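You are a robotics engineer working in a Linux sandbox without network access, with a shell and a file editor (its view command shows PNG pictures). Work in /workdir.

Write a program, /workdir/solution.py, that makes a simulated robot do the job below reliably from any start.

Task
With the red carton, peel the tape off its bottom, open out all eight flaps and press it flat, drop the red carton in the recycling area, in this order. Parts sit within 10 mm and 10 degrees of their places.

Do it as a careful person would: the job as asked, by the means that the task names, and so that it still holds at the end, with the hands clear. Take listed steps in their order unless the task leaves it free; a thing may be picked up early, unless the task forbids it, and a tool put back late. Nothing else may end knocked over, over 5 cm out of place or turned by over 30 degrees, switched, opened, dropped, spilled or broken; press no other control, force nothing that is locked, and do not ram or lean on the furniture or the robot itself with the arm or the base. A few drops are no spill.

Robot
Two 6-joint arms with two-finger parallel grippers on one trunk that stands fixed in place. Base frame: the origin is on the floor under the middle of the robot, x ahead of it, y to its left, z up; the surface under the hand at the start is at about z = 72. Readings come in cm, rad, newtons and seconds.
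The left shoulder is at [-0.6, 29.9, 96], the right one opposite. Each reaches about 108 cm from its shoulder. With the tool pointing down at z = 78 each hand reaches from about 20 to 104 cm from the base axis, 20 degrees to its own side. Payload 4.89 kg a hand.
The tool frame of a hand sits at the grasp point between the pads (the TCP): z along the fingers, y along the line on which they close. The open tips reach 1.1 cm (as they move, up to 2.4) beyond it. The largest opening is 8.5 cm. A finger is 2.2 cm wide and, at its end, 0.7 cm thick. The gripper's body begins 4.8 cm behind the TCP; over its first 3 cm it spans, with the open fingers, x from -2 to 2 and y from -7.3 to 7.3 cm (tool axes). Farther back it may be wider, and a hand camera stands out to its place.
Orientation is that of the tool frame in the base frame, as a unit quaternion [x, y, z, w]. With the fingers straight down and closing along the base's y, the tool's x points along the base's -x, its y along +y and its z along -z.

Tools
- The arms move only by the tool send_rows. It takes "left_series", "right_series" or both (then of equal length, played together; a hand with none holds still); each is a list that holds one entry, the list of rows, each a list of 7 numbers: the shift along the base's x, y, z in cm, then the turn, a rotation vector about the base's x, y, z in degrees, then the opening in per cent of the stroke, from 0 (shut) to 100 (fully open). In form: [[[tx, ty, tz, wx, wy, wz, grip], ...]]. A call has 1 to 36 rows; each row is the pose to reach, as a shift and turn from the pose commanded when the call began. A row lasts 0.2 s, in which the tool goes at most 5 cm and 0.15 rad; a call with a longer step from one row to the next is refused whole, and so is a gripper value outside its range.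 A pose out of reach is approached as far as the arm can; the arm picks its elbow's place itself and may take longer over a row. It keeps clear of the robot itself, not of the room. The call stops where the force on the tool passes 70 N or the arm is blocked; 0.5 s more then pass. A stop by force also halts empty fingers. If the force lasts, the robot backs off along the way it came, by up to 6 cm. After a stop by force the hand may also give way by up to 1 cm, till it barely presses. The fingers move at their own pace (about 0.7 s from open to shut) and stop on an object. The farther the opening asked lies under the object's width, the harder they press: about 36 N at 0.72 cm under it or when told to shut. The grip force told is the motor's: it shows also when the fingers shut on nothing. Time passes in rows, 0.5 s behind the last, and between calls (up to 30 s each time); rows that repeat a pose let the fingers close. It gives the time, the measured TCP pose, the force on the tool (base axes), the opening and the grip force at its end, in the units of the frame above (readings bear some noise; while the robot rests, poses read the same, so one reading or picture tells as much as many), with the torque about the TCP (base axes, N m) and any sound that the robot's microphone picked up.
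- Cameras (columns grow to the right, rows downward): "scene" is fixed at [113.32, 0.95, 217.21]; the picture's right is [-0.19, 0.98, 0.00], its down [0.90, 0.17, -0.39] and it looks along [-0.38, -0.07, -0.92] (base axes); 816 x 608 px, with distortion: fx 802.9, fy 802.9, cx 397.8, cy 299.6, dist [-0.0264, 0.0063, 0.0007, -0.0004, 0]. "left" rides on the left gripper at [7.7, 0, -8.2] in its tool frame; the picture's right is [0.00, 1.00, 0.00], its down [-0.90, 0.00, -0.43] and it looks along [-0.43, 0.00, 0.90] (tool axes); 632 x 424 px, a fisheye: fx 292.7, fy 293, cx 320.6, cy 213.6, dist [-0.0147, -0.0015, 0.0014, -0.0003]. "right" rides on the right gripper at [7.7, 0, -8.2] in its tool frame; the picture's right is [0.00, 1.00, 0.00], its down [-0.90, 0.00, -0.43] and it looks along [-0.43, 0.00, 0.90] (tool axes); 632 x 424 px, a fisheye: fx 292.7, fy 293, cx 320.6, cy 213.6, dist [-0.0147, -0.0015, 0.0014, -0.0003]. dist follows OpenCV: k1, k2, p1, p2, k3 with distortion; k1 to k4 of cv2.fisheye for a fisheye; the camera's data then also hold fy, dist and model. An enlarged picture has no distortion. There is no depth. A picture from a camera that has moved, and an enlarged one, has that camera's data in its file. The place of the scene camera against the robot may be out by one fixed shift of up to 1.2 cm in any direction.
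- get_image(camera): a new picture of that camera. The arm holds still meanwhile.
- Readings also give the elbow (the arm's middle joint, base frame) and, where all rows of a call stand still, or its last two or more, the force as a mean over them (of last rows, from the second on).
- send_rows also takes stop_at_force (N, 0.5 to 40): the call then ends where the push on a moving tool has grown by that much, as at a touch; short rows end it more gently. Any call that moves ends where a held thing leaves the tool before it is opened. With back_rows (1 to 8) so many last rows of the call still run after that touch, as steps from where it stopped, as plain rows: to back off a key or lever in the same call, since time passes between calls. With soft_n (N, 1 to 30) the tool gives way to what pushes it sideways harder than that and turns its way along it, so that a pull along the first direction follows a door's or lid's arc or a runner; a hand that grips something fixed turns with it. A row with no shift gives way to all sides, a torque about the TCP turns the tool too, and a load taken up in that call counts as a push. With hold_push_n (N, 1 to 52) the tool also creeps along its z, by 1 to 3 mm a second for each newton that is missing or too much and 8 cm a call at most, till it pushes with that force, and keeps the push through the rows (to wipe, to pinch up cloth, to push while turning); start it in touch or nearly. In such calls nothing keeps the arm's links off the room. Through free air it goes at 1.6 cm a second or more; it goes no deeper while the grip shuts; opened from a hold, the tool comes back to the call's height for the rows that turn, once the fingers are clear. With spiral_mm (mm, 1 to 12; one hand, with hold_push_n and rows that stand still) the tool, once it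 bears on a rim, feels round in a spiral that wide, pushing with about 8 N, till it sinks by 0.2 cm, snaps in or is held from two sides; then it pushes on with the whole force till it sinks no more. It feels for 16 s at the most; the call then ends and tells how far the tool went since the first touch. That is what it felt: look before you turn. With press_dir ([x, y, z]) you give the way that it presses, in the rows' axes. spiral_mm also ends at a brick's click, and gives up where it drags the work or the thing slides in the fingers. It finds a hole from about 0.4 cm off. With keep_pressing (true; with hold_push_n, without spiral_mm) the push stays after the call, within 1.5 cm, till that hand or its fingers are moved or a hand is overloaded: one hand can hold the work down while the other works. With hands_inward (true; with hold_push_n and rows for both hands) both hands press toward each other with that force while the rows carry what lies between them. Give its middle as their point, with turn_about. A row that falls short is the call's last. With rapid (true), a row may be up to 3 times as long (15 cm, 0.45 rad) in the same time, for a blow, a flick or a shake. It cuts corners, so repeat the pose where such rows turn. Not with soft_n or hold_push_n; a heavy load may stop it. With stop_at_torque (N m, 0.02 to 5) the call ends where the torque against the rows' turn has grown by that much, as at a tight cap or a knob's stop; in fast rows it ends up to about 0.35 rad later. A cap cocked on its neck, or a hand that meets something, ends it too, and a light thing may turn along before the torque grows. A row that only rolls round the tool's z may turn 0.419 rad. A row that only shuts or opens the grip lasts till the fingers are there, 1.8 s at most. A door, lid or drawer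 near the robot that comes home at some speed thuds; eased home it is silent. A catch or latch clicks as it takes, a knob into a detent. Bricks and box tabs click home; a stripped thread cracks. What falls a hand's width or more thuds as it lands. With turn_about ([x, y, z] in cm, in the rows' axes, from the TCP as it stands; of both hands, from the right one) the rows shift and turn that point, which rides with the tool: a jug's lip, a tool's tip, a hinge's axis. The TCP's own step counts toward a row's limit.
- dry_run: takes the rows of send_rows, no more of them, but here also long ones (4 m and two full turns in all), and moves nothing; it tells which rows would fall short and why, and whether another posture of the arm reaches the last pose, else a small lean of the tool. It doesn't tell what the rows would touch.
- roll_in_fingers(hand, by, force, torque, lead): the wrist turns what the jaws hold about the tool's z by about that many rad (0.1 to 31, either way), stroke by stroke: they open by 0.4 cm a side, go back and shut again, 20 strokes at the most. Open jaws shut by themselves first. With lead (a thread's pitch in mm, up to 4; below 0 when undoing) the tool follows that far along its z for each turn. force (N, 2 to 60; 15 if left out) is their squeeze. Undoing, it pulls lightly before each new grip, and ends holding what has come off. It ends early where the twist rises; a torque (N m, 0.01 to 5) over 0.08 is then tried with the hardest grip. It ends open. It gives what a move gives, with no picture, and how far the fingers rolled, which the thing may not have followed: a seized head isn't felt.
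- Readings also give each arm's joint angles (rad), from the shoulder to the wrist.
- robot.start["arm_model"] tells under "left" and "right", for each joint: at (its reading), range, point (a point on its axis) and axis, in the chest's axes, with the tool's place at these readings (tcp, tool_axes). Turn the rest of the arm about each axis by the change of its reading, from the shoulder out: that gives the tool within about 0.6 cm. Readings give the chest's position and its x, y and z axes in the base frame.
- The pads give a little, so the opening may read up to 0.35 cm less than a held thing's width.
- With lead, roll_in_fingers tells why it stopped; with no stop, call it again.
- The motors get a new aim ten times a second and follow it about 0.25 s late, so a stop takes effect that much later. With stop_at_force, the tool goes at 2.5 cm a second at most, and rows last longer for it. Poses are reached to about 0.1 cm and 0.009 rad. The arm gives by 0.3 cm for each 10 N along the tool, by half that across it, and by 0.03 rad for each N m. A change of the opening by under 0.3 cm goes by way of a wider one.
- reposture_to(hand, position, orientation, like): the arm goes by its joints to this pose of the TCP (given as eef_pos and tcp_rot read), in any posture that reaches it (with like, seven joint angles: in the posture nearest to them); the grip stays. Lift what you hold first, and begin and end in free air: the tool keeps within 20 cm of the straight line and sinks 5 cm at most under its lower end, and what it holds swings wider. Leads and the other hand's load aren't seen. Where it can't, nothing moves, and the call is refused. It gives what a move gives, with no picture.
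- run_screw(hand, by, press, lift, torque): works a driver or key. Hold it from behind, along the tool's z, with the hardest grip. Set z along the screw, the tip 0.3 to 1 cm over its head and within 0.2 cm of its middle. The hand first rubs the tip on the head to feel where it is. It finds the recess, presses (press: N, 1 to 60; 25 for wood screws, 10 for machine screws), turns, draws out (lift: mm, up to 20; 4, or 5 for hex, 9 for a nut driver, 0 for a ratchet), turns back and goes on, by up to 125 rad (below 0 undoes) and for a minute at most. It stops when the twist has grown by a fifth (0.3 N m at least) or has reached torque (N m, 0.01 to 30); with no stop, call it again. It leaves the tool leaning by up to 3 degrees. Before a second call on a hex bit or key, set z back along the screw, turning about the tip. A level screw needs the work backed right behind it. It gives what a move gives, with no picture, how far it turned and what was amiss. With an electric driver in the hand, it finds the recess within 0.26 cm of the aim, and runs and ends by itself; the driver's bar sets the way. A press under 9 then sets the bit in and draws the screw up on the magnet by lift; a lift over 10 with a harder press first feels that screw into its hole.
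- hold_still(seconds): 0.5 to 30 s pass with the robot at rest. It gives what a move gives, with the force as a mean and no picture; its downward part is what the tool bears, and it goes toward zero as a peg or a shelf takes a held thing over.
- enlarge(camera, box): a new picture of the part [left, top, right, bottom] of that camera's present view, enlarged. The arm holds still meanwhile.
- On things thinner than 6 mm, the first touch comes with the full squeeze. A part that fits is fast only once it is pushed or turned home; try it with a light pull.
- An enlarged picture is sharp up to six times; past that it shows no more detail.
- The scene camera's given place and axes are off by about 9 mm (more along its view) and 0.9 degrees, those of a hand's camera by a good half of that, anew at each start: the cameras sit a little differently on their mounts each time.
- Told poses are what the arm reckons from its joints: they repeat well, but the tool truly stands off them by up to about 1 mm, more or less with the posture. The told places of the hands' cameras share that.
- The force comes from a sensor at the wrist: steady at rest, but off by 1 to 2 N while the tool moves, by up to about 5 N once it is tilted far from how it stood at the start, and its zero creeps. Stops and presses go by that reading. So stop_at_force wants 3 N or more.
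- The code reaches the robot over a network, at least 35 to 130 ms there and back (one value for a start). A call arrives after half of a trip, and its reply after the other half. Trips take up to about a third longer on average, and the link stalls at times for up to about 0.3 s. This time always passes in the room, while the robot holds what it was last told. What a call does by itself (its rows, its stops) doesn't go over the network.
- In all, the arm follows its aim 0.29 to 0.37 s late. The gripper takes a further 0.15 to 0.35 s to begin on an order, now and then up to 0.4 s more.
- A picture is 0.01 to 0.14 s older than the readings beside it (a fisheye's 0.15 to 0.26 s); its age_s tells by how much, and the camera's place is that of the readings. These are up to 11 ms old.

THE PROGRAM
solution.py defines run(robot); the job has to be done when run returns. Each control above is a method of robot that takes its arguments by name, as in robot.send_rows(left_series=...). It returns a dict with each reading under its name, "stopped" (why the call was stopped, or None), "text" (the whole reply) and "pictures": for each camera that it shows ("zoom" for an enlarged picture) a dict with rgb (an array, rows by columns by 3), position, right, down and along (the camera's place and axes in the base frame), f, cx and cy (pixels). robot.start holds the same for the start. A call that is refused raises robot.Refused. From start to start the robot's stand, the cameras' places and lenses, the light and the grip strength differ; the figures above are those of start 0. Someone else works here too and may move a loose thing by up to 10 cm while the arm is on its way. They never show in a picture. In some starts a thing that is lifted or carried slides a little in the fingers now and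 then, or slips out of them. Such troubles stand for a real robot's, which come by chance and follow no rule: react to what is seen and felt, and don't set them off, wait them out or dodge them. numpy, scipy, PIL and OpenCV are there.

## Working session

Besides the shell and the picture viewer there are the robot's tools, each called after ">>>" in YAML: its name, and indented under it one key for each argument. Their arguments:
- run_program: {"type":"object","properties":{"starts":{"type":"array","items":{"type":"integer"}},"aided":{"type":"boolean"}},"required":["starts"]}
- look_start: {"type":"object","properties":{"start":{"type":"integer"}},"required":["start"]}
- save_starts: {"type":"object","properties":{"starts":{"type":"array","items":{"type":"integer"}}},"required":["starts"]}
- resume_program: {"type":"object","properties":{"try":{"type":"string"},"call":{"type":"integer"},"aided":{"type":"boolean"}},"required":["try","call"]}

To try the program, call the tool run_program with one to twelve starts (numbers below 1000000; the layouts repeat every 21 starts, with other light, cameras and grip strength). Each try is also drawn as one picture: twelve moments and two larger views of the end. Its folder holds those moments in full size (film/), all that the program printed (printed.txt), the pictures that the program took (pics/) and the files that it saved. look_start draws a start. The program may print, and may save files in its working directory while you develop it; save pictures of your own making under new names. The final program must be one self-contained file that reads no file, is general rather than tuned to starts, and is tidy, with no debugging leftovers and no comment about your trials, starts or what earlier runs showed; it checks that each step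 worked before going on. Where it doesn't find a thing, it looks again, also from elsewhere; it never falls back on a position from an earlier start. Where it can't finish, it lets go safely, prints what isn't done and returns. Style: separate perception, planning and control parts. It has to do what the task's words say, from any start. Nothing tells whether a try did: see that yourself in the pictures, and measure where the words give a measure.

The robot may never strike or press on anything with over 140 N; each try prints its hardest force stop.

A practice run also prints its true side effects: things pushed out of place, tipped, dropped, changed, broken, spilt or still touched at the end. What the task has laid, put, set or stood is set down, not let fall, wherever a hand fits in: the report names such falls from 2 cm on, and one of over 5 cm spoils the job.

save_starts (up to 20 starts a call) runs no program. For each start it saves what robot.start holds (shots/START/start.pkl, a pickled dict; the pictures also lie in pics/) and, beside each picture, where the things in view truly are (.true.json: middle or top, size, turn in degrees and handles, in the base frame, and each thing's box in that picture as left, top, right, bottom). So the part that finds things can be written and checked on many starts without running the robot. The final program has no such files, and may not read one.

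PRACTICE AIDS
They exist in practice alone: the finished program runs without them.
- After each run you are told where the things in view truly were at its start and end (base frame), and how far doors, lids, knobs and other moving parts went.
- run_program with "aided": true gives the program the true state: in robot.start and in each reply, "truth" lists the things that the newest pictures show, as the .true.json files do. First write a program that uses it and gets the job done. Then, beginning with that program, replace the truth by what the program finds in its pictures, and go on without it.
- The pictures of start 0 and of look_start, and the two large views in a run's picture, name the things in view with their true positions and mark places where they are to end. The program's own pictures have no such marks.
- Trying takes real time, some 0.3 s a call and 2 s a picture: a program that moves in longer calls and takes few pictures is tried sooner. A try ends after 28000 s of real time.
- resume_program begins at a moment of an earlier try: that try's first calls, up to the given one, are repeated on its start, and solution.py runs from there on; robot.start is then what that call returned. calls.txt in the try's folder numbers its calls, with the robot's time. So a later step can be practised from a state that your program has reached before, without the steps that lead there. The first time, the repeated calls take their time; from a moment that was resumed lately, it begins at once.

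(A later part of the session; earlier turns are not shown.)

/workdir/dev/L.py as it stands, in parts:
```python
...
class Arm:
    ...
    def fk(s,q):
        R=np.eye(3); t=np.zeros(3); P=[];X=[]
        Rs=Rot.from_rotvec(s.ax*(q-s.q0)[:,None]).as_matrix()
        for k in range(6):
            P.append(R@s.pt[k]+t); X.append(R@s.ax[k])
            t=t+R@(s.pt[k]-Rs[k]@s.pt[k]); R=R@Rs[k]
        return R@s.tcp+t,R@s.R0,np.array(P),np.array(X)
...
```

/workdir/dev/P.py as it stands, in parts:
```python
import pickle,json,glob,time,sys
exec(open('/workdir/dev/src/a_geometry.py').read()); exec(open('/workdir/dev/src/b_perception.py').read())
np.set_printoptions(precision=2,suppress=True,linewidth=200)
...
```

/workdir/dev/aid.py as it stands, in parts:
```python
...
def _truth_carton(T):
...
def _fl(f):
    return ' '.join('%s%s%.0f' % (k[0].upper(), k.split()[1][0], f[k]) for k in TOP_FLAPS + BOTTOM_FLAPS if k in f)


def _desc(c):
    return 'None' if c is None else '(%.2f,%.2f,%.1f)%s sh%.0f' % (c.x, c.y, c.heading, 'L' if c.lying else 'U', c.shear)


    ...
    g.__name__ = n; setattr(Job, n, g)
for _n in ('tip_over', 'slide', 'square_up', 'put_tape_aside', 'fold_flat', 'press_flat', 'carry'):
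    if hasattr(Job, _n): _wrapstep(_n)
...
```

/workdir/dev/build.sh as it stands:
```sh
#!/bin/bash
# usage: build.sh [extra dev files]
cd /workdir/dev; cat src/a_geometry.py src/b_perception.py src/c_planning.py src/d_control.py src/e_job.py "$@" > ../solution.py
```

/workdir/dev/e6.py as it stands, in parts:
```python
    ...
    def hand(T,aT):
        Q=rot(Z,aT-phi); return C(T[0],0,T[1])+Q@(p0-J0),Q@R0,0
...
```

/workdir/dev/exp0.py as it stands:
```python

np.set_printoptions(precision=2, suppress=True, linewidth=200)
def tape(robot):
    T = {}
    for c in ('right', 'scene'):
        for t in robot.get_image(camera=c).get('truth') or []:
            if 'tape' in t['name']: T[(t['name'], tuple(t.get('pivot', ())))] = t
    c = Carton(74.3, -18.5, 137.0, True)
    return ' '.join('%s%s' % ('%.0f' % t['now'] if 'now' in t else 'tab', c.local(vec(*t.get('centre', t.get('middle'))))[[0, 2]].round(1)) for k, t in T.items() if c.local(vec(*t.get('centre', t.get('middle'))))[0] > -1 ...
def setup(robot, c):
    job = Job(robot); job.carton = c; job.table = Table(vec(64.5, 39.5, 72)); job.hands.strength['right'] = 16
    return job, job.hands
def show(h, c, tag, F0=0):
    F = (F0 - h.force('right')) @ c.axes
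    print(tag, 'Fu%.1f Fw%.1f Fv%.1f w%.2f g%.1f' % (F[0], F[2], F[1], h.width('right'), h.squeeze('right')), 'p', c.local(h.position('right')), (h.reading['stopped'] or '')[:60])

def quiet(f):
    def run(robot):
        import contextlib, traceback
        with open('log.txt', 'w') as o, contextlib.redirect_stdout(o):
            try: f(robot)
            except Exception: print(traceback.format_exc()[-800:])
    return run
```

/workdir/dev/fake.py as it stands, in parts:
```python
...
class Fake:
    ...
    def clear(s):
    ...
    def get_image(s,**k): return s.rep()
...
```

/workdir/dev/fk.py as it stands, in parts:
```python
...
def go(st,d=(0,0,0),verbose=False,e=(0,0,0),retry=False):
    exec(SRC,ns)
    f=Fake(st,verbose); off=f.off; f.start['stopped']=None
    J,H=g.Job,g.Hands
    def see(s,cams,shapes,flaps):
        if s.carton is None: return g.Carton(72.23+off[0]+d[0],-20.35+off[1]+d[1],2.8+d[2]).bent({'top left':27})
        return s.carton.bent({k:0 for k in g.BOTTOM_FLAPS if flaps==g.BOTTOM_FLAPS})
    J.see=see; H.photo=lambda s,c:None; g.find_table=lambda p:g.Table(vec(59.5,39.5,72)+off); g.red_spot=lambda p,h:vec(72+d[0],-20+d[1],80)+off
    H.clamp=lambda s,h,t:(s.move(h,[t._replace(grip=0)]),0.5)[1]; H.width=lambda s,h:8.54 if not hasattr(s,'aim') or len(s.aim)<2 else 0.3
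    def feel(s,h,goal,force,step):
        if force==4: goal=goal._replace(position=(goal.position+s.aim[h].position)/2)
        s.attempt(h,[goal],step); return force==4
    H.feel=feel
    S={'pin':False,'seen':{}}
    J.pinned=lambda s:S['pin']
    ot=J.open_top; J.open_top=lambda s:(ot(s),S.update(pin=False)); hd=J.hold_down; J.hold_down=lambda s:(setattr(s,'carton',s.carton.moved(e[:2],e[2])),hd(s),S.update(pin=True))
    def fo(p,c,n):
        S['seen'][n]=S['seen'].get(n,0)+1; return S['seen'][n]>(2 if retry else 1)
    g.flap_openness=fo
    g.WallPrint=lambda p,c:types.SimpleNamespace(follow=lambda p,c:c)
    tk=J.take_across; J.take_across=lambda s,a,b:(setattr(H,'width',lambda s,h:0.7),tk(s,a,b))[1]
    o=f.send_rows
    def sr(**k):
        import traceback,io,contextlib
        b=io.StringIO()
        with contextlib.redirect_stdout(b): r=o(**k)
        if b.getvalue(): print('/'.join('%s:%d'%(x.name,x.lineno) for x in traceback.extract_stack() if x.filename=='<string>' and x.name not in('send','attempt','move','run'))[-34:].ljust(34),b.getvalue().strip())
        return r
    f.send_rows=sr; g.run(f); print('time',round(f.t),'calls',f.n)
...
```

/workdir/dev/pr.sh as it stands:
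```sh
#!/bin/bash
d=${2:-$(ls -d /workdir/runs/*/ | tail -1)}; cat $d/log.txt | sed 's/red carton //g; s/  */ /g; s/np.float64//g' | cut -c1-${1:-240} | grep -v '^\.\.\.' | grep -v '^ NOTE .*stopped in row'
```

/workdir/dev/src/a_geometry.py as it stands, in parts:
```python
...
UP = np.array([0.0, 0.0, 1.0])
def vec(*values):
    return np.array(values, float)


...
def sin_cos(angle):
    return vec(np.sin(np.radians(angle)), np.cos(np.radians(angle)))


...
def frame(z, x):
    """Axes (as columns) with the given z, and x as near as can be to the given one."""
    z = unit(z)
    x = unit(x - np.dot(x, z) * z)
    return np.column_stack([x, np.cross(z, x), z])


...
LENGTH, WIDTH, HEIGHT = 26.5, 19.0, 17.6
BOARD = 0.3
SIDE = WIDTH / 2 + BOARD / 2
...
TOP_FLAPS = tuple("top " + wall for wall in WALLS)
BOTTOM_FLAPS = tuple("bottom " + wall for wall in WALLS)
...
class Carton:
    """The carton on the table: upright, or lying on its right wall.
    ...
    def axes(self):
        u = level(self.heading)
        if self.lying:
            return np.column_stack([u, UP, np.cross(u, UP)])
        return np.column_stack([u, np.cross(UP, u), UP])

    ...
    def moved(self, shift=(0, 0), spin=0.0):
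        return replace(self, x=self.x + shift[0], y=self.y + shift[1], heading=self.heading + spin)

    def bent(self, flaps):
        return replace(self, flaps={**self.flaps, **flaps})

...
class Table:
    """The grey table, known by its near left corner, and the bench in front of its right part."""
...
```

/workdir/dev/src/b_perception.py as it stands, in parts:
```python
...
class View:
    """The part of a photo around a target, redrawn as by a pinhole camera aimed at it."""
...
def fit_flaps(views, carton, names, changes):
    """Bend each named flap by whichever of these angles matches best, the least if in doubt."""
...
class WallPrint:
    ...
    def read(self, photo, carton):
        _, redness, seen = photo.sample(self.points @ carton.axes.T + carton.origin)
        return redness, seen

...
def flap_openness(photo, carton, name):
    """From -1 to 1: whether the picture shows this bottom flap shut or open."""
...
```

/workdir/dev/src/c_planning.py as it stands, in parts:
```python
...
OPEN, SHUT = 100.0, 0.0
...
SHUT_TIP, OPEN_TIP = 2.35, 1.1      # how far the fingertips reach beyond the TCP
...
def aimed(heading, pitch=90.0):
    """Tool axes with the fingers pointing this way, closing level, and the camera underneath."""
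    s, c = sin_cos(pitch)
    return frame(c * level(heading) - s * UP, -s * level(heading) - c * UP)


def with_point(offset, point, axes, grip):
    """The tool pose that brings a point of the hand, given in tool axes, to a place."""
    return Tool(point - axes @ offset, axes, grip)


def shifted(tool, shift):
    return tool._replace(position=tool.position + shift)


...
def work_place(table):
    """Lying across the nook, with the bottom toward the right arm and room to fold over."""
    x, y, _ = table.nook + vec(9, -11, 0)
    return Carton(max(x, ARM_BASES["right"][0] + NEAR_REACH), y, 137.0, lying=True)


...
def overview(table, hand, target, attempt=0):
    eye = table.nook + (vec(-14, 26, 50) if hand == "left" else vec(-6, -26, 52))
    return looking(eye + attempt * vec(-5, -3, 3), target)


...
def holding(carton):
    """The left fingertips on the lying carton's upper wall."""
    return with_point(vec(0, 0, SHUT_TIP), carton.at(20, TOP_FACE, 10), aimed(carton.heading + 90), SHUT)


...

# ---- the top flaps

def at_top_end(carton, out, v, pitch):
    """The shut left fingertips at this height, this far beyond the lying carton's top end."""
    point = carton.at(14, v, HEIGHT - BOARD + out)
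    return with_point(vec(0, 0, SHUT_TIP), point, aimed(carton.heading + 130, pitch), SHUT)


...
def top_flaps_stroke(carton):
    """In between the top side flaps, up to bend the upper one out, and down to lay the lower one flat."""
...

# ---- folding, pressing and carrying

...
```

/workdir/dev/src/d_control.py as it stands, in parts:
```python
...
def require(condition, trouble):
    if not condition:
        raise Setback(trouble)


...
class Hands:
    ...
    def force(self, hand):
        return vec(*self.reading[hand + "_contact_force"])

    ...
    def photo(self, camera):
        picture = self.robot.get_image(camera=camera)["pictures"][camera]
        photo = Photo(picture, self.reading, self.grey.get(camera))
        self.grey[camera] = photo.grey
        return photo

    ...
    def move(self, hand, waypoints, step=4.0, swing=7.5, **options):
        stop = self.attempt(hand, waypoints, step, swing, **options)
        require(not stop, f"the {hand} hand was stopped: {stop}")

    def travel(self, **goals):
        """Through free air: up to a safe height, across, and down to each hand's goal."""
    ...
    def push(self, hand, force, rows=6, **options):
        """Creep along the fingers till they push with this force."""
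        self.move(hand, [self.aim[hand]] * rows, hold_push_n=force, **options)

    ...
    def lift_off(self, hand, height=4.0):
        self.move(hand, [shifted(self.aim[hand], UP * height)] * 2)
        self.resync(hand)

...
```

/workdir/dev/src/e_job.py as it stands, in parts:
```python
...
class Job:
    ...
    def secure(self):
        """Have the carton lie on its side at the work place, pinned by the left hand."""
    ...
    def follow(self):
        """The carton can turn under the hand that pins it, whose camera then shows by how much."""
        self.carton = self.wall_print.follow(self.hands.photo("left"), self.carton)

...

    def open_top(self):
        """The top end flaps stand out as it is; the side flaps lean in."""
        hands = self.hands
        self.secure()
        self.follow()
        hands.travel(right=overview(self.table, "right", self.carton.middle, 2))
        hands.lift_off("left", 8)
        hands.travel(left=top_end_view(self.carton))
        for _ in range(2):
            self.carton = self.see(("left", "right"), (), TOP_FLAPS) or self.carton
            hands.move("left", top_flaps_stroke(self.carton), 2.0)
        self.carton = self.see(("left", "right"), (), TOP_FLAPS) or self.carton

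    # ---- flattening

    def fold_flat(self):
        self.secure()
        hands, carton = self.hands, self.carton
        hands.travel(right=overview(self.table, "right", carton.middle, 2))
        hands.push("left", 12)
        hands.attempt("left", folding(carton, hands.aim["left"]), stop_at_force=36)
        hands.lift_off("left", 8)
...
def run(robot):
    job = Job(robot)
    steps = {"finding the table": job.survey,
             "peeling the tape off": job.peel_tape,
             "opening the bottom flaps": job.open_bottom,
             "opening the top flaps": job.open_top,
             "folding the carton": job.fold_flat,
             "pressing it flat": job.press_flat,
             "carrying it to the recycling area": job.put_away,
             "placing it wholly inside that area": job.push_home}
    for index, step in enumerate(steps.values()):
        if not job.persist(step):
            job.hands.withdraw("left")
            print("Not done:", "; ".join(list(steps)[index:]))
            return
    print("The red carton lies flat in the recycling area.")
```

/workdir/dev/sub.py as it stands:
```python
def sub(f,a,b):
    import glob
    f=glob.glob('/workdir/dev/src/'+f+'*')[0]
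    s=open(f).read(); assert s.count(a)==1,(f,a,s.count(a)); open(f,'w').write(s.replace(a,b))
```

```bash
cd /workdir/dev; cat > scan.py <<'EOF'
import fk, numpy as np
from fake import Fake
g=fk.g; vec=g.vec
def test(st,u,slant,p0,p1,dw):
    f=FK[st]; T=g.Table(vec(59.5,39.5,72)+f.off); c=g.work_place(T); c=c.moved(c.axes[:2,2]*dw)
    def at(out,v,p): return g.with_point(vec(0,0,g.SHUT_TIP),c.at(u,v,17.3+out),g.aimed(c.heading+90+slant,p),0)
    way=[g.holding(c),at(12,13,75),at(11,2,p1),at(7,2,p0),at(4,13,p0),at(4,-1,p0),at(7,-8.6,p1),at(11,-4,p1)]
    q=f.arm['left'].q0.copy(); worst={}; err=0; el=999; s=9
    for i,t in enumerate(way):
        q,e=f.arm['left'].follow(t.position,t.axes,q); f.q['left']=q
        if i==0: continue
        err=max(err,e); el=min(el,np.degrees(q[2])); s=min(s,abs(np.sin(q[4])))
        for a,v in f.clear().items():
            if a in('pole','ltab','lself'): worst[a]=min(worst.get(a,(999,'')),v)
    return err,el,s,worst
FK={st:Fake(st,False) for st in (0,1,2)}
for dw,p0,p1 in((0,62,62),(0,68,68),(-8,48,55),(-12,48,55)):
  for u in (14,19):
    for slant in (0,15):
        R=[test(st,u,slant,p0,p1,dw) for st in (0,1,2)]
        print(dw,p0,u,slant,' | '.join('e%.2f el%3.0f s%.1f pole%3.0f%s'%(r[0],r[1],r[2],*r[3]['pole']) for r in R))
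EOF
python3 scan.py
```

```text
0 62 14 0 e0.52 el  2 s0.9 pole  6fore | e0.00 el 37 s0.9 pole  9fore | e3.17 el  2 s0.8 pole  4fore
0 62 14 15 e0.00 el 11 s0.9 pole  5fore | e0.00 el 45 s0.9 pole  8fore | e3.22 el  2 s0.8 pole  3fore
0 62 19 0 e0.00 el 31 s0.9 pole  4fore | e0.00 el 53 s0.9 pole  8fore | e0.65 el  2 s0.9 pole  5fore
0 62 19 15 e0.00 el 40 s0.9 pole  4fore | e0.00 el 59 s0.9 pole  6w1 | e0.00 el 13 s0.9 pole  4fore
0 68 14 0 e0.28 el  2 s0.9 pole  7fore | e0.00 el 37 s0.9 pole 10fore | e3.17 el  2 s0.9 pole  5fore
0 68 14 15 e0.00 el 11 s0.9 pole  7fore | e0.00 el 45 s0.9 pole 10fore | e3.22 el  2 s0.9 pole  4fore
0 68 19 0 e0.00 el 31 s0.9 pole  6fore | e0.00 el 53 s0.9 pole  9fore | e0.65 el  2 s0.9 pole  6fore
0 68 19 15 e0.00 el 40 s0.9 pole  5fore | e0.00 el 59 s0.9 pole  8fore | e0.00 el 13 s0.9 pole  6fore
-8 48 14 0 e0.00 el 11 s0.8 pole  9fore | e0.00 el 46 s0.8 pole 12fore | e3.16 el  2 s0.7 pole  6fore
-8 48 14 15 e0.00 el 28 s0.7 pole  8fore | e0.00 el 54 s0.8 pole 11fore | e0.77 el  2 s0.8 pole  8fore
-8 48 19 0 e0.00 el 40 s0.8 pole  7fore | e0.00 el 60 s0.8 pole 10fore | e0.00 el 13 s0.8 pole  8fore
-8 48 19 15 e0.00 el 48 s0.8 pole  6fore | e0.00 el 67 s0.8 pole  9fore | e0.00 el 30 s0.8 pole  7fore
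-12 48 14 0 e0.00 el 20 s0.8 pole 11fore | e0.00 el 50 s0.8 pole 14fore | e3.04 el  2 s0.7 pole  8fore
-12 48 14 15 e0.00 el 32 s0.7 pole 10fore | e0.00 el 57 s0.8 pole 13fore | e0.73 el 19 s0.7 pole 11fore
-12 48 19 0 e0.00 el 44 s0.8 pole 10fore | e0.00 el 64 s0.8 pole 12fore | e0.00 el 24 s0.8 pole 10fore
-12 48 19 15 e0.00 el 51 s0.7 pole  9fore | e0.00 el 70 s0.8 pole 11fore | e0.00 el 35 s0.7 pole  9fore
```

```bash
cd /workdir/dev; cat > ed.py <<'EOF'
from sub import sub
sub('c', '''    point = carton.at(14, v, HEIGHT - BOARD + out)
    return with_point(vec(0, 0, SHUT_TIP), point, aimed(carton.heading + 130, pitch), SHUT)


def top_end_view(carton):
    return at_top_end(carton, 15, 7, 55)
''', '''    point = carton.at(20, v, HEIGHT - BOARD + out)
    return with_point(vec(0, 0, SHUT_TIP), point, aimed(carton.heading + 110, pitch), SHUT)


def top_end_view(carton):
    return at_top_end(carton, 11.5, 4, 58)
''')
sub('c', '''    way = [at_top_end(carton, 11, 0.5, 38), at_top_end(carton, 5, 0.5, 35)]
    way += [at_top_end(carton, 6 * c, SIDE - 1 - 6 * s, 35) for s, c in map(sin_cos, (30, 0, -25, -50, -10))]
    way += [at_top_end(carton, 3.5, 0, 40)]
    for angle in np.linspace(60, 0, 6):
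        s, c = sin_cos(angle)
        way.append(at_top_end(carton, 7 * c - s, 7 * s + c - SIDE, np.interp(angle, (10, 60), (56, 42))))
    return way + way[-1:] * 3 + [at_top_end(carton, 11, -4, 55), top_end_view(carton)]
''', '''    way = [at_top_end(carton, 10, 0.5, 48)]
    for s, c in map(sin_cos, (60, 30, 0, -25, -50, -10)):
        way.append(at_top_end(carton, 7.5 * c + s, SIDE - 7.5 * s - c, 46))
    way.append(at_top_end(carton, 4, 1, 48))
    for s, c in map(sin_cos, np.linspace(55, 0, 6)):
        way.append(at_top_end(carton, 7.5 * c - s, 7.5 * s + c - SIDE, 58 - 10 * s))
    return way + way[-1:] * 3 + [at_top_end(carton, 10, -4, 58), top_end_view(carton)]
''')
sub('c', '''def flat_place(''', '''def folding_place(table):
    """A little nearer, where the left arm reaches round the top end and keeps off the shelf's frame."""
    place = work_place(table)
    return place.moved(-10 * place.axes[:, 2])


def flat_place(''')
sub('b', '''    """From -1 to 1: whether the picture shows this bottom flap shut or open."""
    view = View(photo, carton.at(LENGTH / 2, 0, 0), radius=30.0)
    carton = fit_flaps([view], carton.bent({name: 0.0}), ("top right", "top left"), range(-90, 91, 15))
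''', '''    """From -1 to 1: whether a picture through the lying carton shows this near flap shut or open."""
    w, far_end = (0, "top") if name in BOTTOM_FLAPS else (HEIGHT, "bottom")
    view = View(photo, carton.at(LENGTH / 2, 0, w), radius=30.0)
    far_flaps = (far_end + " right", far_end + " left")
    carton = fit_flaps([view], carton.bent({name: 0.0}), far_flaps, range(-90, 91, 15))
''')
sub('e', '''    def secure(self):
        """Have the carton lie on its side at the work place, pinned by the left hand."""
        goal = work_place(self.table).bent(self.bottom)
''', '''    def secure(self, place=work_place):
        """Have the carton lie on its side at this place, pinned by the left hand."""
        goal = place(self.table).bent(self.bottom)
''')
sub('e', '''        hands = self.hands
        self.secure()
        self.follow()
        hands.travel(right=overview(self.table, "right", self.carton.middle, 2))
        hands.lift_off("left", 8)
        hands.travel(left=top_end_view(self.carton))
        for _ in range(2):
            self.carton = self.see(("left", "right"), (), TOP_FLAPS) or self.carton
            hands.move("left", top_flaps_stroke(self.carton), 2.0)
        self.carton = self.see(("left", "right"), (), TOP_FLAPS) or self.carton
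''', '''        hands, goal = self.hands, folding_place(self.table)
        self.secure(folding_place)
        hands.travel(right=overview(self.table, "right", goal.middle, 2))
        hands.push("left", 12)
        shift = self.carton.axes[:, 2] * np.dot(goal.middle - self.carton.middle, self.carton.axes[:, 2])
        hands.move("left", [shifted(hands.aim["left"], shift)], 0.8, hold_push_n=12)
        self.carton = self.carton.moved(shift)
        self.follow()
        hands.lift_off("left", 7)
        above = at_top_end(self.carton, 11.5, 15, 80)
        hands.move("left", [above, top_end_view(self.carton)])
        flap_openness(hands.photo("left"), self.carton, "top right")
        hands.move("left", top_flaps_stroke(self.carton), 2.0)
        opened = flap_openness(hands.photo("left"), self.carton, "top right") > OPEN_FLAP
        hands.move("left", [above, shifted(holding(self.carton), 12 * UP)])
        require(opened, "the top right flap did not open")
''')
sub('e', '''    def fold_flat(self):
        self.secure()
''', '''    def fold_flat(self):
        self.secure(folding_place)
''')
sub('e', '''self.carton, name) > 0.35''', '''self.carton, name) > OPEN_FLAP''')
sub('e', '''HOLDING_FORCE = 48
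''', '''OPEN_FLAP = 0.35
HOLDING_FORCE = 48
''')
EOF
python3 ed.py; python3 fk.py 0 1 2 2>&1 | cut -c1-200
```

```text
START 0
     call 143 reposture [  19.   17.   81.  -41.  -70. -111.] err0.000
     call 153 reposture [24.  4. 92. 96. 90. 24.] err0.000
The red carton lies flat in the recycling area.
time 355 calls 161
START 1
     call 143 reposture [   7.    4.   97.  -42.  -62. -122.] err0.000
     call 153 reposture [ 12.  -4. 100.  96.  90.  12.] err0.000
The red carton lies flat in the recycling area.
time 356 calls 161
START 2
     call 143 reposture [  17.   23.   73.  -44.  -69. -113.] err0.000
     call 153 reposture [24.  4. 92. 96. 90. 24.] err0.000
The red carton lies flat in the recycling area.
time 356 calls 161
```

```bash
cd /workdir/dev; cat > ed.py <<'EOF'
from sub import sub
sub('c', '''    way = [at_top_end(carton, 10, 0.5, 48)]
    for s, c in map(sin_cos, (60, 30, 0, -25, -50, -10)):
        way.append(at_top_end(carton, 7.5 * c + s, SIDE - 7.5 * s - c, 46))
    way.append(at_top_end(carton, 4, 1, 48))
''', '''    way = [at_top_end(carton, out, v, 46) for out, v in (
        (10, 3), (6.5, 0.5), (7, 11), (5.5, 15), (7, 11), (6, 3), (3.5, 0))]
''')
EOF
python3 ed.py; sed -i "s/'fold_flat', 'press_flat'/'open_top', 'fold_flat', 'press_flat'/" aid.py; ./build.sh aid.py; python3 fk.py 2 2>&1 | cut -c1-200
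```

```text
START 2
     call 143 reposture [  17.   23.   73.  -44.  -69. -113.] err0.000
     call 153 reposture [24.  4. 92. 96. 90. 24.] err0.000
The red carton lies flat in the recycling area.
time 357 calls 161
```

>>> run_program:
  starts: [23]
  aided: true

```text
start 23: the program ran to its end; ended at 851 s after 517 calls; force stops 0; side effects: none; picture: runs/046_start23/film.png
truly, at the start (base frame, cm): red carton middle [64.0, -21.0, 80.8], turned -87.0 degrees; recycling area top [93.5, 12.0, 72.0], turned -90.0 degrees; red carton top front flap middle [60.2, -21.2, 91.9], turned to -53.3 degrees (shut 90.0, open 0.0); red carton top right flap middle [77.5, -26.3, 92.4], turned to 51.2 degrees (shut 90.0, open 0.0); red carton top left flap middle [76.9, -12.9, 93.7], turned to 27.4 degrees (shut 90.0, open 0.0); red carton side panel middle [77.7, -30.0, 80.8], turned to -0.0 degrees (shut 0.0, open 88.0); green-marked carton top front flap middle [93.2, -44.0, 95.6], turned to -1.0 degrees (shut 90.0, open 0.0); red carton top back flap middle [92.7, -19.7, 93.3], turned to -28.7 degrees (shut 90.0, open 0.0); red carton bottom front flap middle [68.8, -20.8, 72.5], turned to 89.9 degrees (shut 90.0, open 0.0); red carton far side panel middle [76.8, -10.8, 80.8], turned to 0.0 degrees (shut 0.0, open 88.0); red carton bottom right flap middle [77.5, -25.3, 72.2], turned to 90.2 degrees (shut 90.0, open 0.0); green-marked carton middle [93.3, -44.0, 82.2], turned -94.0 degrees
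truly, at the end (base frame, cm): red carton middle [82.5, -16.7, 72.7], turned 0.0 degrees; recycling area top [93.5, 12.0, 72.0], turned -90.0 degrees; green-marked carton top front flap middle [93.2, -44.0, 95.6], turned to -1.0 degrees (shut 90.0, open 0.0); red carton side panel middle [78.9, -16.7, 72.1], turned to 88.5 degrees (shut 0.0, open 88.0); red carton far side panel middle [59.9, -16.7, 72.9], turned to 88.5 degrees (shut 0.0, open 88.0); red carton top front flap middle [82.5, -3.7, 73.5], turned to -10.0 degrees (shut 90.0, open 0.0); red carton top right flap middle [78.9, -3.3, 72.3], turned to 1.8 degrees (shut 90.0, open 0.0); red carton bottom right flap middle [78.9, -30.1, 72.2], turned to 1.1 degrees (shut 90.0, open 0.0); red carton bottom front flap middle [82.5, -29.8, 72.8], turned to -1.0 degrees (shut 90.0, open 0.0); red carton end panel middle [56.2, -16.8, 72.4], turned to -88.5 degrees (shut 0.0, open 88.0); red carton bottom left flap middle [59.9, -30.1, 72.9], turned to 0.2 degrees (shut 90.0, open 0.0); red carton top left flap middle [59.9, -3.3, 72.9], turned to 1.2 degrees (shut 90.0, open 0.0); green-marked carton top left flap middle [106.3, -37.1, 96.0], turned to 3.0 degrees (shut 90.0, open 0.0); green-marked carton middle [93.3, -44.0, 82.2], turned -94.0 degrees
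truly, parts that move: red carton top front flap turns from 90 (shut) to 0 (open) degrees: -53.3 at the start, -56.6 to 0.3 on the way, -10 at the end; red carton top right flap turns from 90 (shut) to 0 (open) degrees: 51.2 at the start, 0 to 52.7 on the way, 1.8 at the end; red carton top left flap turns from 90 (shut) to 0 (open) degrees: 27.4 at the start, -90 to 27.9 on the way, 1.2 at the end; red carton side panel turns from 0 (shut) to 88 (open) degrees: -0 at the start, -3.6 to 88.5 on the way, 88.5 at the end; green-marked carton top front flap turns from 90 (shut) to 0 (open) degrees: -1 at the start, -1 to -1 on the way, -1 at the end; red carton top back flap turns from 90 (shut) to 0 (open) degrees: -28.7 at the start, -31.2 to -0.1 on the way, -0.1 at the end; red carton bottom front flap turns from 90 (shut) to 0 (open) degrees: 89.9 at the start, -5.4 to 91.7 on the way, -1 at the end; red carton far side panel turns from 0 (shut) to 88 (open) degrees: 0 at the start, -4.2 to 88.5 on the way, 88.5 at the end
Setback in put_away: the flat carton could not be slid into place
Setback in put_away: the flat carton could not be slid into place
Setback in put_away: the flat carton could not be slid into place
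Setback in put_away: the flat carton could not be slid into place
Not done: carrying it to the recycling area; placing it wholly inside that area
```

```bash
cd /workdir/dev; ./pr.sh 150 | sed -n '/flap bottom back 0.[5-9]/,$p' | head -50
```

```text
## see14 flap bottom back 0.97 (73.39,-18.28,137.0)L sh-1 Tf-55 Tr46 Tb-30 Tl20 Bf-5 Br4 Bb-5 Bl-4
126 t243 open_top/travel r[ 55.39 -34.18 122.71] F[-0.4 -0.1 0.1] w8.51 g0 
127 t245 open_top/push l[ 69.11 -12.74 93.98] F[-0.2 -1.4 12.3] w0.00 g24 
128 t249 open_top l[ 62.42 -19.94 93.99] F[ 4.6 3.9 12.3] w0.00 g24 
## follow 0.41s like 0.999 (66.81,-25.69,137.0)L sh0 -> (66.97,-25.23,138.3)L sh0 true (66.74,-25.23,138.2)L sh-0
130 t251 open_top l[ 62.14 -20.08 100.27] F[ 0.9 -0.4 -0.3] w0.00 g20 
131 t253 open_top l[75.78 -4.57 87.85] F[ 1.6 1.5 -0.6] w0.00 g20 
## see15 flap top right -0.98 (66.63,-25.22,138.7)L sh-0 Tf-55 Tr46 Tb-29 Tl23 Bf-4 Br6 Bb-4 Bl-3
133 t262 open_top l[74.2 -6.35 78.34] F[ 0.9 1.3 -0.9] w0.00 g20 
134 t264 open_top l[75.76 -4.57 87.83] F[ 1.8 1.2 -0.8] w0.00 g20 
## see16 flap top right 0.36 (65.89,-26.08,143.9)L sh-3 Tf-57 Tr4 Tb-29 Tl28 Bf-3 Br9 Bb-3 Bl-1
136 t267 open_top l[ 62.76 -19.79 105.98] F[ 1.3 -0.2 0.2] w0.00 g20 
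## after open_top model (66.97,-25.23,138.3)L sh0 true (65.89,-26.08,143.9)L sh-3 tilt0 z72.0 Tf-57 Tr4 Tb-29 Tl28 Bf-3 Br9 Bb-3 Bl-1 tape None None
139 t271 fold_flat/secure/locate/travel l[ 54.48 8.43 119.35] F[ 1.8 1.1 -2.2] w8.51 g0 r[ 64.14 -27.99 115.78] F[-0.2 0. -0.2] w8.51 g0 
## see17 fold_flat/secure/locate 0.3s fit0.91 est (65.77,-26.33,143.6)L sh0 Tf-54 Tr-3 Tb-27 Tl20
## true (65.89,-26.08,143.9)L sh-3 tilt0 z72.0 Tf-57 Tb-29 Tl28 Bf-3 Br9 Bb-3 Bl-1 err -0.12 -0.25 -0.3
142 t274 fold_flat/secure/slide/travel r[ 65.78 -26.32 104.72] F[-0.3 -0.4 0.2] w8.51 g0 
## see18 fold_flat/secure/slide/still_there 0.2s fit0.90 est (65.65,-26.03,144.1)L sh0 
## true (65.89,-26.08,143.9)L sh-3 tilt0 z72.0 Tf-57 Tr4 Tb-29 Tl28 Bf-3 Bb-3 Bl-1 err -0.24 0.05 0.2
145 t275 fold_flat/secure/slide/land r[ 65.77 -26.34 96.7 ] F[-0.4 0.2 0.8] w8.51 g0 
146 t278 fold_flat/secure/slide/land/feel r[ 65.8 -26.34 93.02] F[-0.1 0.1 0.2] w8.51 g0 
147 t280 fold_flat/secure/slide/land/push r[ 65.82 -26.34 92.62] F[-0.7 -1.9 11. ] w8.56 g1 
148 t281 fold_flat/secure/slide r[ 66.67 -25.76 92.55] F[-4.6 -2.9 13.3] w8.60 g2 
149 t283 fold_flat/secure/slide r[ 66.73 -25.66 96.04] F[-0.2 0.1 0.1] w8.51 g0 
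## after slide model (66.81,-25.69,137.0)L sh0 true (66.52,-25.53,141.9)L sh-3 tilt0 z72.0 Tf-55 Tr4 Tb-29 Tl27 Bf-3 Bb-2 Bl-1 tape None None
152 t285 fold_flat/secure/locate/travel l[ 54.45 8.41 119.36] F[ 1.9 1.4 -1.9] w8.51 g0 r[ 64.18 -28.18 115.74] F[-0.2 -0.2 0.1] w8.51 g0 
## see19 fold_flat/secure/locate 0.3s fit0.91 est (66.41,-25.69,142.4)L sh0 Tf-54 Tr-3 Tb-32 Tl20
## true (66.52,-25.53,141.9)L sh-3 tilt0 z72.0 Tf-55 Tb-29 Tl27 Bf-3 Bb-2 Bl-1 err -0.11 -0.16 0.5
155 t288 fold_flat/secure/slide/travel r[ 66.45 -25.69 104.65] F[-0.4 0.3 0.5] w8.51 g0 
## see20 fold_flat/secure/slide/still_there 0.2s fit0.91 est (66.41,-25.57,142.4)L sh0 
## true (66.52,-25.53,141.9)L sh-3 tilt0 z72.0 Tf-55 Tr4 Tb-29 Tl27 Bf-3 Bb-2 Bl-1 err -0.11 -0.04 0.5
158 t289 fold_flat/secure/slide/land r[ 66.45 -25.7 96.7 ] F[0. 0.3 0. ] w8.51 g0 
159 t292 fold_flat/secure/slide/land/feel r[ 66.43 -25.7 93. ] F[-0.2 0. 0.6] w8.51 g0 
160 t294 fold_flat/secure/slide/land/push r[ 66.48 -25.72 92.6 ] F[-1.6 -2.2 11.2] w8.56 g1 
161 t295 fold_flat/secure/slide r[ 66.77 -25.71 92.59] F[-2.4 -1.3 11.4] w8.60 g3 
162 t296 fold_flat/secure/slide r[ 66.72 -25.66 96.11] F[-0.5 -0.3 0.1] w8.51 g0 
## after slide model (66.81,-25.69,137.0)L sh0 true (66.52,-25.53,141.5)L sh-3 tilt0 z72.0 Tf-54 Tr5 Tb-29 Tl27 Bf-3 Bb-2 Bl-1 tape None None
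165 t299 fold_flat/secure/locate/travel l[ 54.42 8.38 119.43] F[ 1.8 1.1 -1.3] w8.51 g0 r[ 64.22 -28.16 115.66] F[-0.1 0.4 -0.2] w8.51 g0 
## see21 fold_flat/secure/locate 0.3s fit0.91 est (66.51,-25.69,141.5)L sh0 Tf-51 Tr-14 Tb-32 Tl20
## true (66.52,-25.53,141.5)L sh-3 tilt0 z72.0 Tf-54 Tb-29 Tl27 Bf-3 Bb-2 Bl-1 err -0.01 -0.16 -0.0
168 t301 fold_flat/secure/slide/travel r[ 66.57 -25.71 104.65] F[-0.1 -0.3 0.5] w8.51 g0 
## see22 fold_flat/secure/slide/still_there 0.2s fit0.91 est (66.39,-25.57,141.9)L sh0 
## true (66.52,-25.53,141.5)L sh-3 tilt0 z72.0 Tf-54 Tr5 Tb-29 Tl27 Bf-3 Bb-2 Bl-1 err -0.13 -0.04 0.3
171 t303 fold_flat/secure/slide/land r[ 66.52 -25.72 96.67] F[0.3 0.3 0.9] w8.51 g0 
172 t305 fold_flat/secure/slide/land/feel r[ 66.52 -25.73 92.9 ] F[-0.2 0.5 0.2] w8.51 g0 
173 t307 fold_flat/secure/slide/land/push r[ 66.57 -25.74 92.58] F[-3. -2.9 12.4] w8.56 g1 
174 t308 fold_flat/secure/slide r[ 66.77 -25.7 92.58] F[-2.9 -1.2 11. ] w8.60 g2 
175 t310 fold_flat/secure/slide r[ 66.82 -25.65 96.06] F[-0.5 0.3 -0.1] w8.51 g0 
## after slide model (66.81,-25.69,137.0)L sh0 true (66.53,-25.54,141.5)L sh-3 tilt0 z72.0 Tf-53 Tr5 Tb-29 Tl27 Bf-3 Bb-2 Bl-1 tape None None
178 t312 fold_flat/secure/locate/travel l[ 54.42 8.38 119.43] F[ 2.2 1.1 -2. ] w8.51 g0 r[ 64.12 -28.19 115.75] F[-0.6 -0.1 -0.4] w8.51 g0 
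```

```bash
cd /workdir/dev; ./pr.sh 150 | grep -E '^## after|put_away/bring/slide r|put_away/bring/slide/land/push|fold_flat l|STOP' | sed -n '14,42p' | cut -c1-140
```

```text
203 t349 fold_flat l[ 50.75 -11.29 94.5 ] F[ 1. 0.1 -0.2] w0.00 g26 
## after fold_flat model (60.48,-19.79,153.0)L sh88 true (60.36,-19.54,152.7)L sh88 tilt0 z71.9 Tf-44 Br0 tape None None
## after press_flat model (60.60,-19.79,153.0)L sh88 true (60.36,-19.44,152.7)L sh88 tilt0 z71.9 Tf-1 Tr1 Tl0 Bf-0 Br0 Bl0 tape [64.5, -71.3
248 t417 put_away/bring/slide/land/push r[ 60.44 -19.81 74.12] F[-3.3 -0.7 11.1] w8.56 g0 
249 t420 put_away/bring/slide r[ 72.75 -16.86 74.12] F[-6.3 -1.9 12.2] w8.56 g0 
250 t421 put_away/bring/slide r[ 72.85 -16.85 77.63] F[0.3 0.2 0.1] w8.51 g0 
## after slide model (72.85,-16.78,132.0)L sh88 true (69.40,-17.10,180.0)L sh88 tilt0 z71.9 Tf-5 Tr2 Tl1 Bf-0 Br0 Bl-0 tape None None
261 t435 put_away/bring/slide/land/push r[ 69.64 -17.2 74.13] F[-3.2 -0.7 11.8] w8.56 g0 
262 t441 put_away/bring/slide r[ 72.71 -16.7 74.1 ] F[-5.8 -2. 11.2] w8.56 g1 
263 t442 put_away/bring/slide r[ 72.72 -16.75 77.68] F[-0.2 -0.1 0.1] w8.51 g0 
## after slide model (72.85,-16.78,132.0)L sh88 true (69.40,-17.10,180.0)L sh88 tilt0 z71.9 Tf-5 Tr2 Tl1 Bf-0 Br0 Bl-0 tape None None
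274 t456 put_away/bring/slide/land/push r[ 69.61 -17.33 74.08] F[-0.7 -0.9 11.6] w8.56 g0 
275 t462 put_away/bring/slide r[ 72.77 -16.83 74.13] F[-4.6 -1.8 9.6] w8.56 g0 
276 t463 put_away/bring/slide r[ 72.8 -16.82 77.7 ] F[-0.3 -0.2 0. ] w8.51 g0 
## after slide model (72.85,-16.78,132.0)L sh88 true (69.40,-17.00,180.0)L sh88 tilt0 z71.9 Tf-6 Tr2 Tl1 Bf-0 Br0 Bl-0 tape None None
287 t477 put_away/bring/slide/land/push r[ 69.6 -17.36 74.11] F[-1. -0.8 11.1] w8.56 g1 
288 t482 put_away/bring/slide r[ 72.77 -16.78 74.11] F[-4.8 -1.4 9.8] w8.56 g0 
289 t484 put_away/bring/slide r[ 72.81 -16.82 77.66] F[0.3 0.3 0.2] w8.51 g0 
## after slide model (72.85,-16.78,132.0)L sh88 true (69.40,-17.00,180.0)L sh88 tilt0 z71.9 Tf-6 Tr2 Tl1 Bf-0 Br0 Bl0 tape None None
300 t497 put_away/bring/slide/land/push r[ 69.55 -17.07 74.11] F[-2.5 -1.1 12.3] w8.56 g0 
301 t503 put_away/bring/slide r[ 72.71 -16.73 74.11] F[-5.3 -1.3 11.5] w8.56 g1 
302 t504 put_away/bring/slide r[ 72.81 -16.76 77.67] F[ 0.3 -0.3 0.6] w8.51 g0 
## after slide model (72.85,-16.78,132.0)L sh88 true (69.40,-17.00,180.0)L sh88 tilt0 z71.9 Tf-6 Tr2 Tl1 Bf-0 Br1 Bl0 tape None None
317 t526 put_away/bring/slide/land/push r[ 69.61 -17.38 74.12] F[-3.4 -1.6 12.3] w8.56 g0 
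318 t532 put_away/bring/slide r[ 72.73 -16.78 74.09] F[-4.3 -0.9 10.1] w8.56 g1 
319 t533 put_away/bring/slide r[ 72.81 -16.8 77.67] F[-0.1 -0.5 0.2] w8.51 g0 
## after slide model (72.85,-16.78,132.0)L sh88 true (69.40,-17.00,180.0)L sh88 tilt0 z71.9 Tf-7 Tr2 Tl1 Bf-1 Br1 Bl0 tape None None
330 t547 put_away/bring/slide/land/push r[ 69.57 -17.03 74.12] F[-0.1 -0.3 11.8] w8.56 g0 
331 t552 put_away/bring/slide r[ 72.8 -16.79 74.08] F[-4. 0.1 8.7] w8.56 g1 
```

View /workdir/runs/046_start23/film.png

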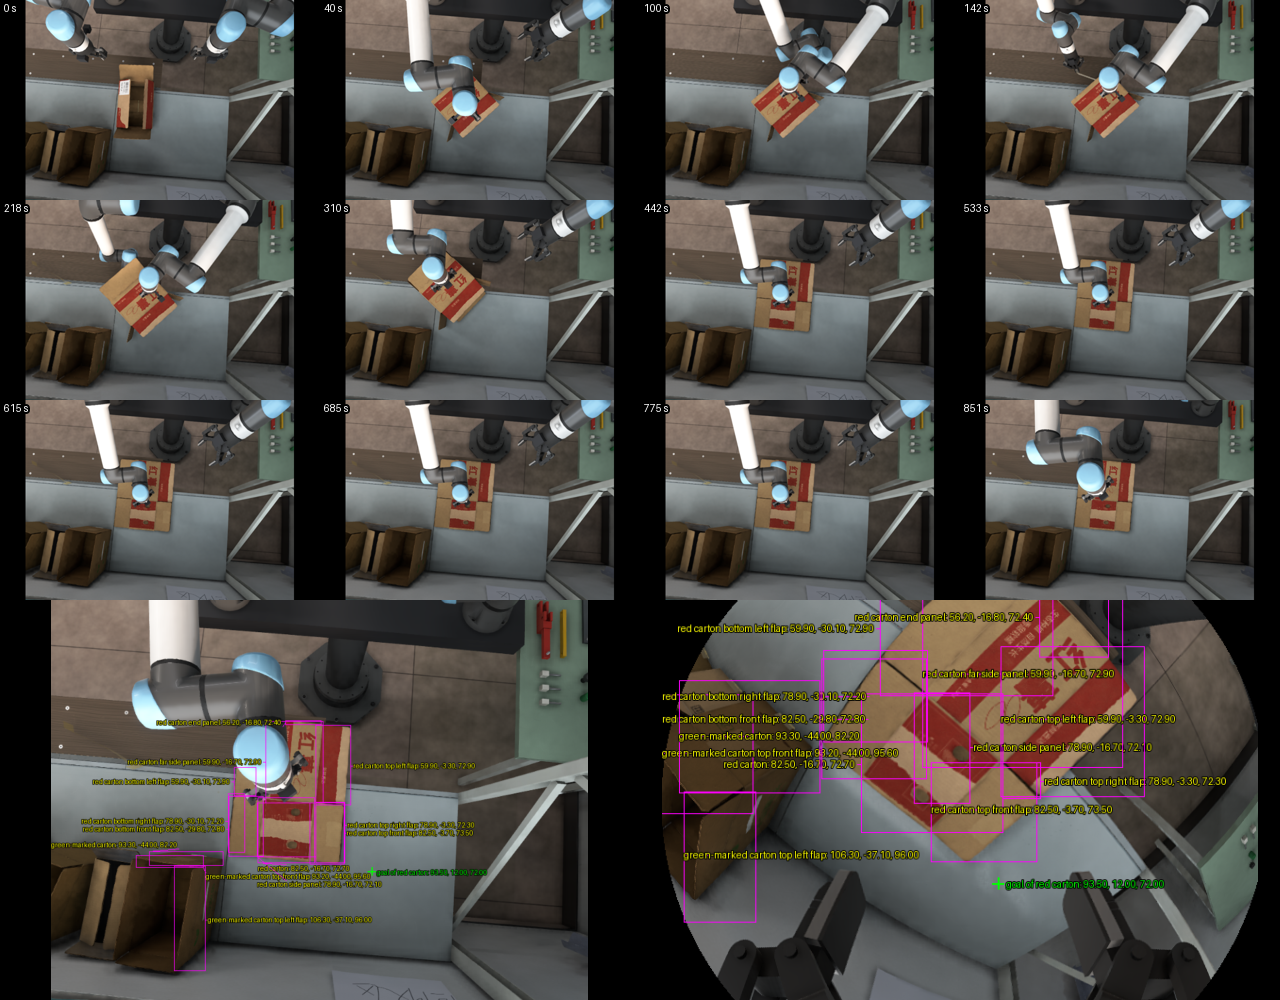

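```bash
cd /workdir/dev; sed -n 129,134p /workdir/runs/046_start23/calls.txt; cat > exp.py <<'EOF'
def st(robot, h, tag):
    T = {}
    for cam in ('left', 'scene'):
        T.update({t['name']: t for t in robot.get_image(camera=cam).get('truth') or []})
    t, tilt, z, fl = _truth_carton(T)
    print(tag, _desc(t), 'tilt%.0f' % tilt, _fl({k: v for k, v in fl.items() if k in ('top left', 'top right', 'top back')}), h.force('left').round(1), (h.reading['stopped'] or '')[:40])
@quiet
def run(robot):
    c = Carton(66.97,-25.23,138.3, True); job, h = setup(robot, c)
    h.aim['left'] = top_end_view(c)
    for out, v, p in ((10, 3, 46), (6.5, 0.5, 46), (6.8, 5, 46), (7, 10, 46), (6, 14, 46), (11, 12, 55), (11.5, 4, 55), (8, 1, 50), (4.5, -1, 50)):
        h.move('left', [at_top_end(c, out, v, p)], 1.5); st(robot, h, (out, v, p))
    for a in (44, 22, 0):
        s, k = sin_cos(a); h.move('left', [at_top_end(c, 7.5 * k - s, 7.5 * s + k - SIDE, 58 - 10 * s)], 1.5); st(robot, h, a)
    h.move('left', [at_top_end(c, 10, -4, 58), top_end_view(c)], 2); st(robot, h, 'out')
EOF
sed -n '/^def _truth_carton/,/^def _where/p' aid.py | head -n -1 > aidlite.py; ./build.sh exp0.py aidlite.py exp.py
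```

```text
129 248.8 s get_image
130 250.7 s send_rows
131 253.2 s send_rows
132 253.4 s get_image
133 261.5 s send_rows
134 263.5 s send_rows
```

>>> resume_program:
  try: "046_start23"
  call: 131
  aided: true

```text
start 23: the program ran to its end; ended at 277 s after 39 calls; force stops 0; side effects: none; picture: runs/047_start23/film.png
truly, at the start (base frame, cm): red carton middle [64.0, -21.0, 80.8], turned -87.0 degrees; recycling area top [93.5, 12.0, 72.0], turned -90.0 degrees; red carton top front flap middle [60.2, -21.2, 91.9], turned to -53.3 degrees (shut 90.0, open 0.0); red carton top right flap middle [77.5, -26.3, 92.4], turned to 51.2 degrees (shut 90.0, open 0.0); red carton top left flap middle [76.9, -12.9, 93.7], turned to 27.4 degrees (shut 90.0, open 0.0); red carton side panel middle [77.7, -30.0, 80.8], turned to -0.0 degrees (shut 0.0, open 88.0); green-marked carton top front flap middle [93.2, -44.0, 95.6], turned to -1.0 degrees (shut 90.0, open 0.0); red carton top back flap middle [92.7, -19.7, 93.3], turned to -28.7 degrees (shut 90.0, open 0.0); red carton bottom front flap middle [68.8, -20.8, 72.5], turned to 89.9 degrees (shut 90.0, open 0.0); red carton far side panel middle [76.8, -10.8, 80.8], turned to 0.0 degrees (shut 0.0, open 88.0); red carton bottom right flap middle [77.5, -25.3, 72.2], turned to 90.2 degrees (shut 90.0, open 0.0); green-marked carton middle [93.3, -44.0, 82.2], turned -94.0 degrees
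truly, at the end (base frame, cm): red carton middle [76.6, -34.4, 81.8], turned 145.0 degrees; recycling area top [93.5, 12.0, 72.0], turned -90.0 degrees; red carton top left flap middle [73.7, -16.5, 89.3], turned to 26.0 degrees (shut 90.0, open 0.0); red carton top back flap middle [60.3, -7.6, 81.9], turned to -29.3 degrees (shut 90.0, open 0.0); red carton top right flap middle [73.1, -15.6, 72.8], turned to 7.4 degrees (shut 90.0, open 0.0); red carton far side panel middle [66.2, -27.1, 91.4], turned to -3.1 degrees (shut 0.0, open 88.0); red carton end panel middle [54.9, -19.2, 81.8], turned to 3.1 degrees (shut 0.0, open 88.0); red carton top front flap middle [86.1, -27.9, 81.6], turned to -56.5 degrees (shut 90.0, open 0.0); red carton side panel middle [65.3, -26.5, 72.1], turned to -3.1 degrees (shut 0.0, open 88.0); red carton bottom left flap middle [58.4, -38.0, 91.5], turned to -0.7 degrees (shut 90.0, open 0.0); red carton bottom back flap middle [47.2, -29.6, 81.8], turned to -2.7 degrees (shut 90.0, open 0.0); red carton bottom right flap middle [57.6, -37.3, 72.9], turned to 9.1 degrees (shut 90.0, open 0.0); red carton bottom front flap middle [69.2, -45.2, 81.8], turned to -3.1 degrees (shut 90.0, open 0.0); green-marked carton middle [93.3, -44.0, 82.2], turned -94.0 degrees; green-marked carton top front flap middle [93.2, -44.0, 95.6], turned to -1.0 degrees (shut 90.0, open 0.0); green-marked carton far side panel middle [106.3, -36.9, 82.2], turned to 0.0 degrees (shut 0.0, open 88.0)
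truly, parts that move: red carton top front flap turns from 90 (shut) to 0 (open) degrees: -53.3 at the start, -56.7 to -53.3 on the way, -56.5 at the end; red carton top right flap turns from 90 (shut) to 0 (open) degrees: 51.2 at the start, 7.4 to 52.7 on the way, 7.4 at the end; red carton top left flap turns from 90 (shut) to 0 (open) degrees: 27.4 at the start, -90 to 27.4 on the way, 26 at the end; red carton side panel turns from 0 (shut) to 88 (open) degrees: -0 at the start, -5.1 to -0 on the way, -3.1 at the end; green-marked carton top front flap turns from 90 (shut) to 0 (open) degrees: -1 at the start, -1 to -1 on the way, -1 at the end; red carton top back flap turns from 90 (shut) to 0 (open) degrees: -28.7 at the start, -31.2 to -28.7 on the way, -29.3 at the end; red carton bottom front flap turns from 90 (shut) to 0 (open) degrees: 89.9 at the start, -5.4 to 91.7 on the way, -3.1 at the end; red carton far side panel turns from 0 (shut) to 88 (open) degrees: 0 at the start, -5.1 to 0 on the way, -3.1 at the end
```

```bash
cd /workdir/dev; ./pr.sh 150
```

```text
(10, 3, 46) (66.63,-25.22,138.7)L sh-0 tilt0 Tr46 Tb-29 Tl23 [ 1.9 1.9 -0.6] 
(6.5, 0.5, 46) (66.60,-25.29,139.5)L sh-1 tilt0 Tr46 Tb-29 Tl24 [ 2.1 2.3 -1.1] 
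(6.8, 5, 46) (66.55,-25.66,141.1)L sh-4 tilt0 Tr46 Tb-29 Tl-3 [ 2. 2.3 -0.7] 
(7, 10, 46) (66.51,-25.63,141.1)L sh-3 tilt0 Tr46 Tb-29 Tl-22 [ 1.9 1.5 -0.9] 
(6, 14, 46) (66.51,-25.63,141.1)L sh-3 tilt0 Tr46 Tb-29 Tl-43 [ 1.6 1.6 -1. ] 
(11, 12, 55) (66.51,-25.63,141.1)L sh-3 tilt0 Tr46 Tb-29 Tl20 [ 1.8 1.4 -0.6] 
(11.5, 4, 55) (66.51,-25.63,141.1)L sh-3 tilt0 Tr46 Tb-29 Tl20 [ 1.6 1.4 -0.6] 
(8, 1, 50) (66.51,-25.63,141.1)L sh-3 tilt0 Tr46 Tb-29 Tl20 [ 1.7 1.6 -0.5] 
(4.5, -1, 50) (66.38,-26.01,143.1)L sh-5 tilt1 Tr46 Tb-29 Tl27 [ 1.9 2.1 -0.9] 
44 (65.82,-26.70,144.4)L sh-3 tilt0 Tr34 Tb-29 Tl26 [ 2.4 2.2 -0.2] 
22 (65.82,-26.70,144.4)L sh-3 tilt0 Tr24 Tb-29 Tl26 [ 2. 1.4 -0.2] 
0 (65.72,-26.80,144.4)L sh-3 tilt0 Tr7 Tb-29 Tl26 [ 2. 1.2 -0.2] 
out (65.72,-26.80,144.4)L sh-3 tilt0 Tr7 Tb-29 Tl26 [ 1.4 1. -1.2] 
```

```bash
cd /workdir/dev; cp -r src src_with_top; cat > ed.py <<'EOF'
from sub import sub
import re
def cut(f, a, b):
    p = {'b': 'src/b_perception.py', 'c': 'src/c_planning.py', 'e': 'src/e_job.py'}[f]; s = open(p).read()
    i = s.index(a); j = s.index(b, i); open(p, 'w').write(s[:i] + s[j:])
cut('c', '# ---- the top flaps', '# ---- folding, pressing')
cut('c', 'def folding_place', 'def flat_place')
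cut('e', '    def open_top', '    # ---- flattening')
sub('b', '''    """From -1 to 1: whether a picture through the lying carton shows this near flap shut or open."""
    w, far_end = (0, "top") if name in BOTTOM_FLAPS else (HEIGHT, "bottom")
    view = View(photo, carton.at(LENGTH / 2, 0, w), radius=30.0)
    far_flaps = (far_end + " right", far_end + " left")
    carton = fit_flaps([view], carton.bent({name: 0.0}), far_flaps, range(-90, 91, 15))
''', '''    """From -1 to 1: whether the picture shows this bottom flap shut or open."""
    view = View(photo, carton.at(LENGTH / 2, 0, 0), radius=30.0)
    carton = fit_flaps([view], carton.bent({name: 0.0}), ("top right", "top left"), range(-90, 91, 15))
''')
sub('e', '''    def secure(self, place=work_place):
        """Have the carton lie on its side at this place, pinned by the left hand."""
        goal = place(self.table).bent(self.bottom)
''', '''    def secure(self):
        """Have the carton lie on its side at the work place, pinned by the left hand."""
        goal = work_place(self.table).bent(self.bottom)
''')
sub('e', '''             "opening the top flaps": job.open_top,
''', '')
EOF
python3 ed.py; sed -i 's/ot=J.open_top; J.open_top=lambda s:(ot(s),S.update(pin=False)); //' fk.py; sed -n '/# ---- flattening/,/# ---- the whole/p' src/e_job.py | head -5; python3 fk.py 2 | cut -c1-150
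```

```text
    # ---- flattening

    def fold_flat(self):
        self.secure(folding_place)
        hands, carton = self.hands, self.carton
START 2Traceback (most recent call last):
  File "/workdir/dev/fk.py", line 36, in <module>
    for st in sys.argv[1:]: print('START',st); go(int(st))
                                               ~~^^^^^^^^^
  File "/workdir/dev/fk.py", line 34, in go
    f.send_rows=sr; g.run(f); print('time',round(f.t),'calls',f.n)
                    ~~~~~^^^
  File "<string>", line 1313, in run
  File "<string>", line 1293, in persist
  File "<string>", line 1213, in fold_flat
NameError: name 'folding_place' is not defined
```

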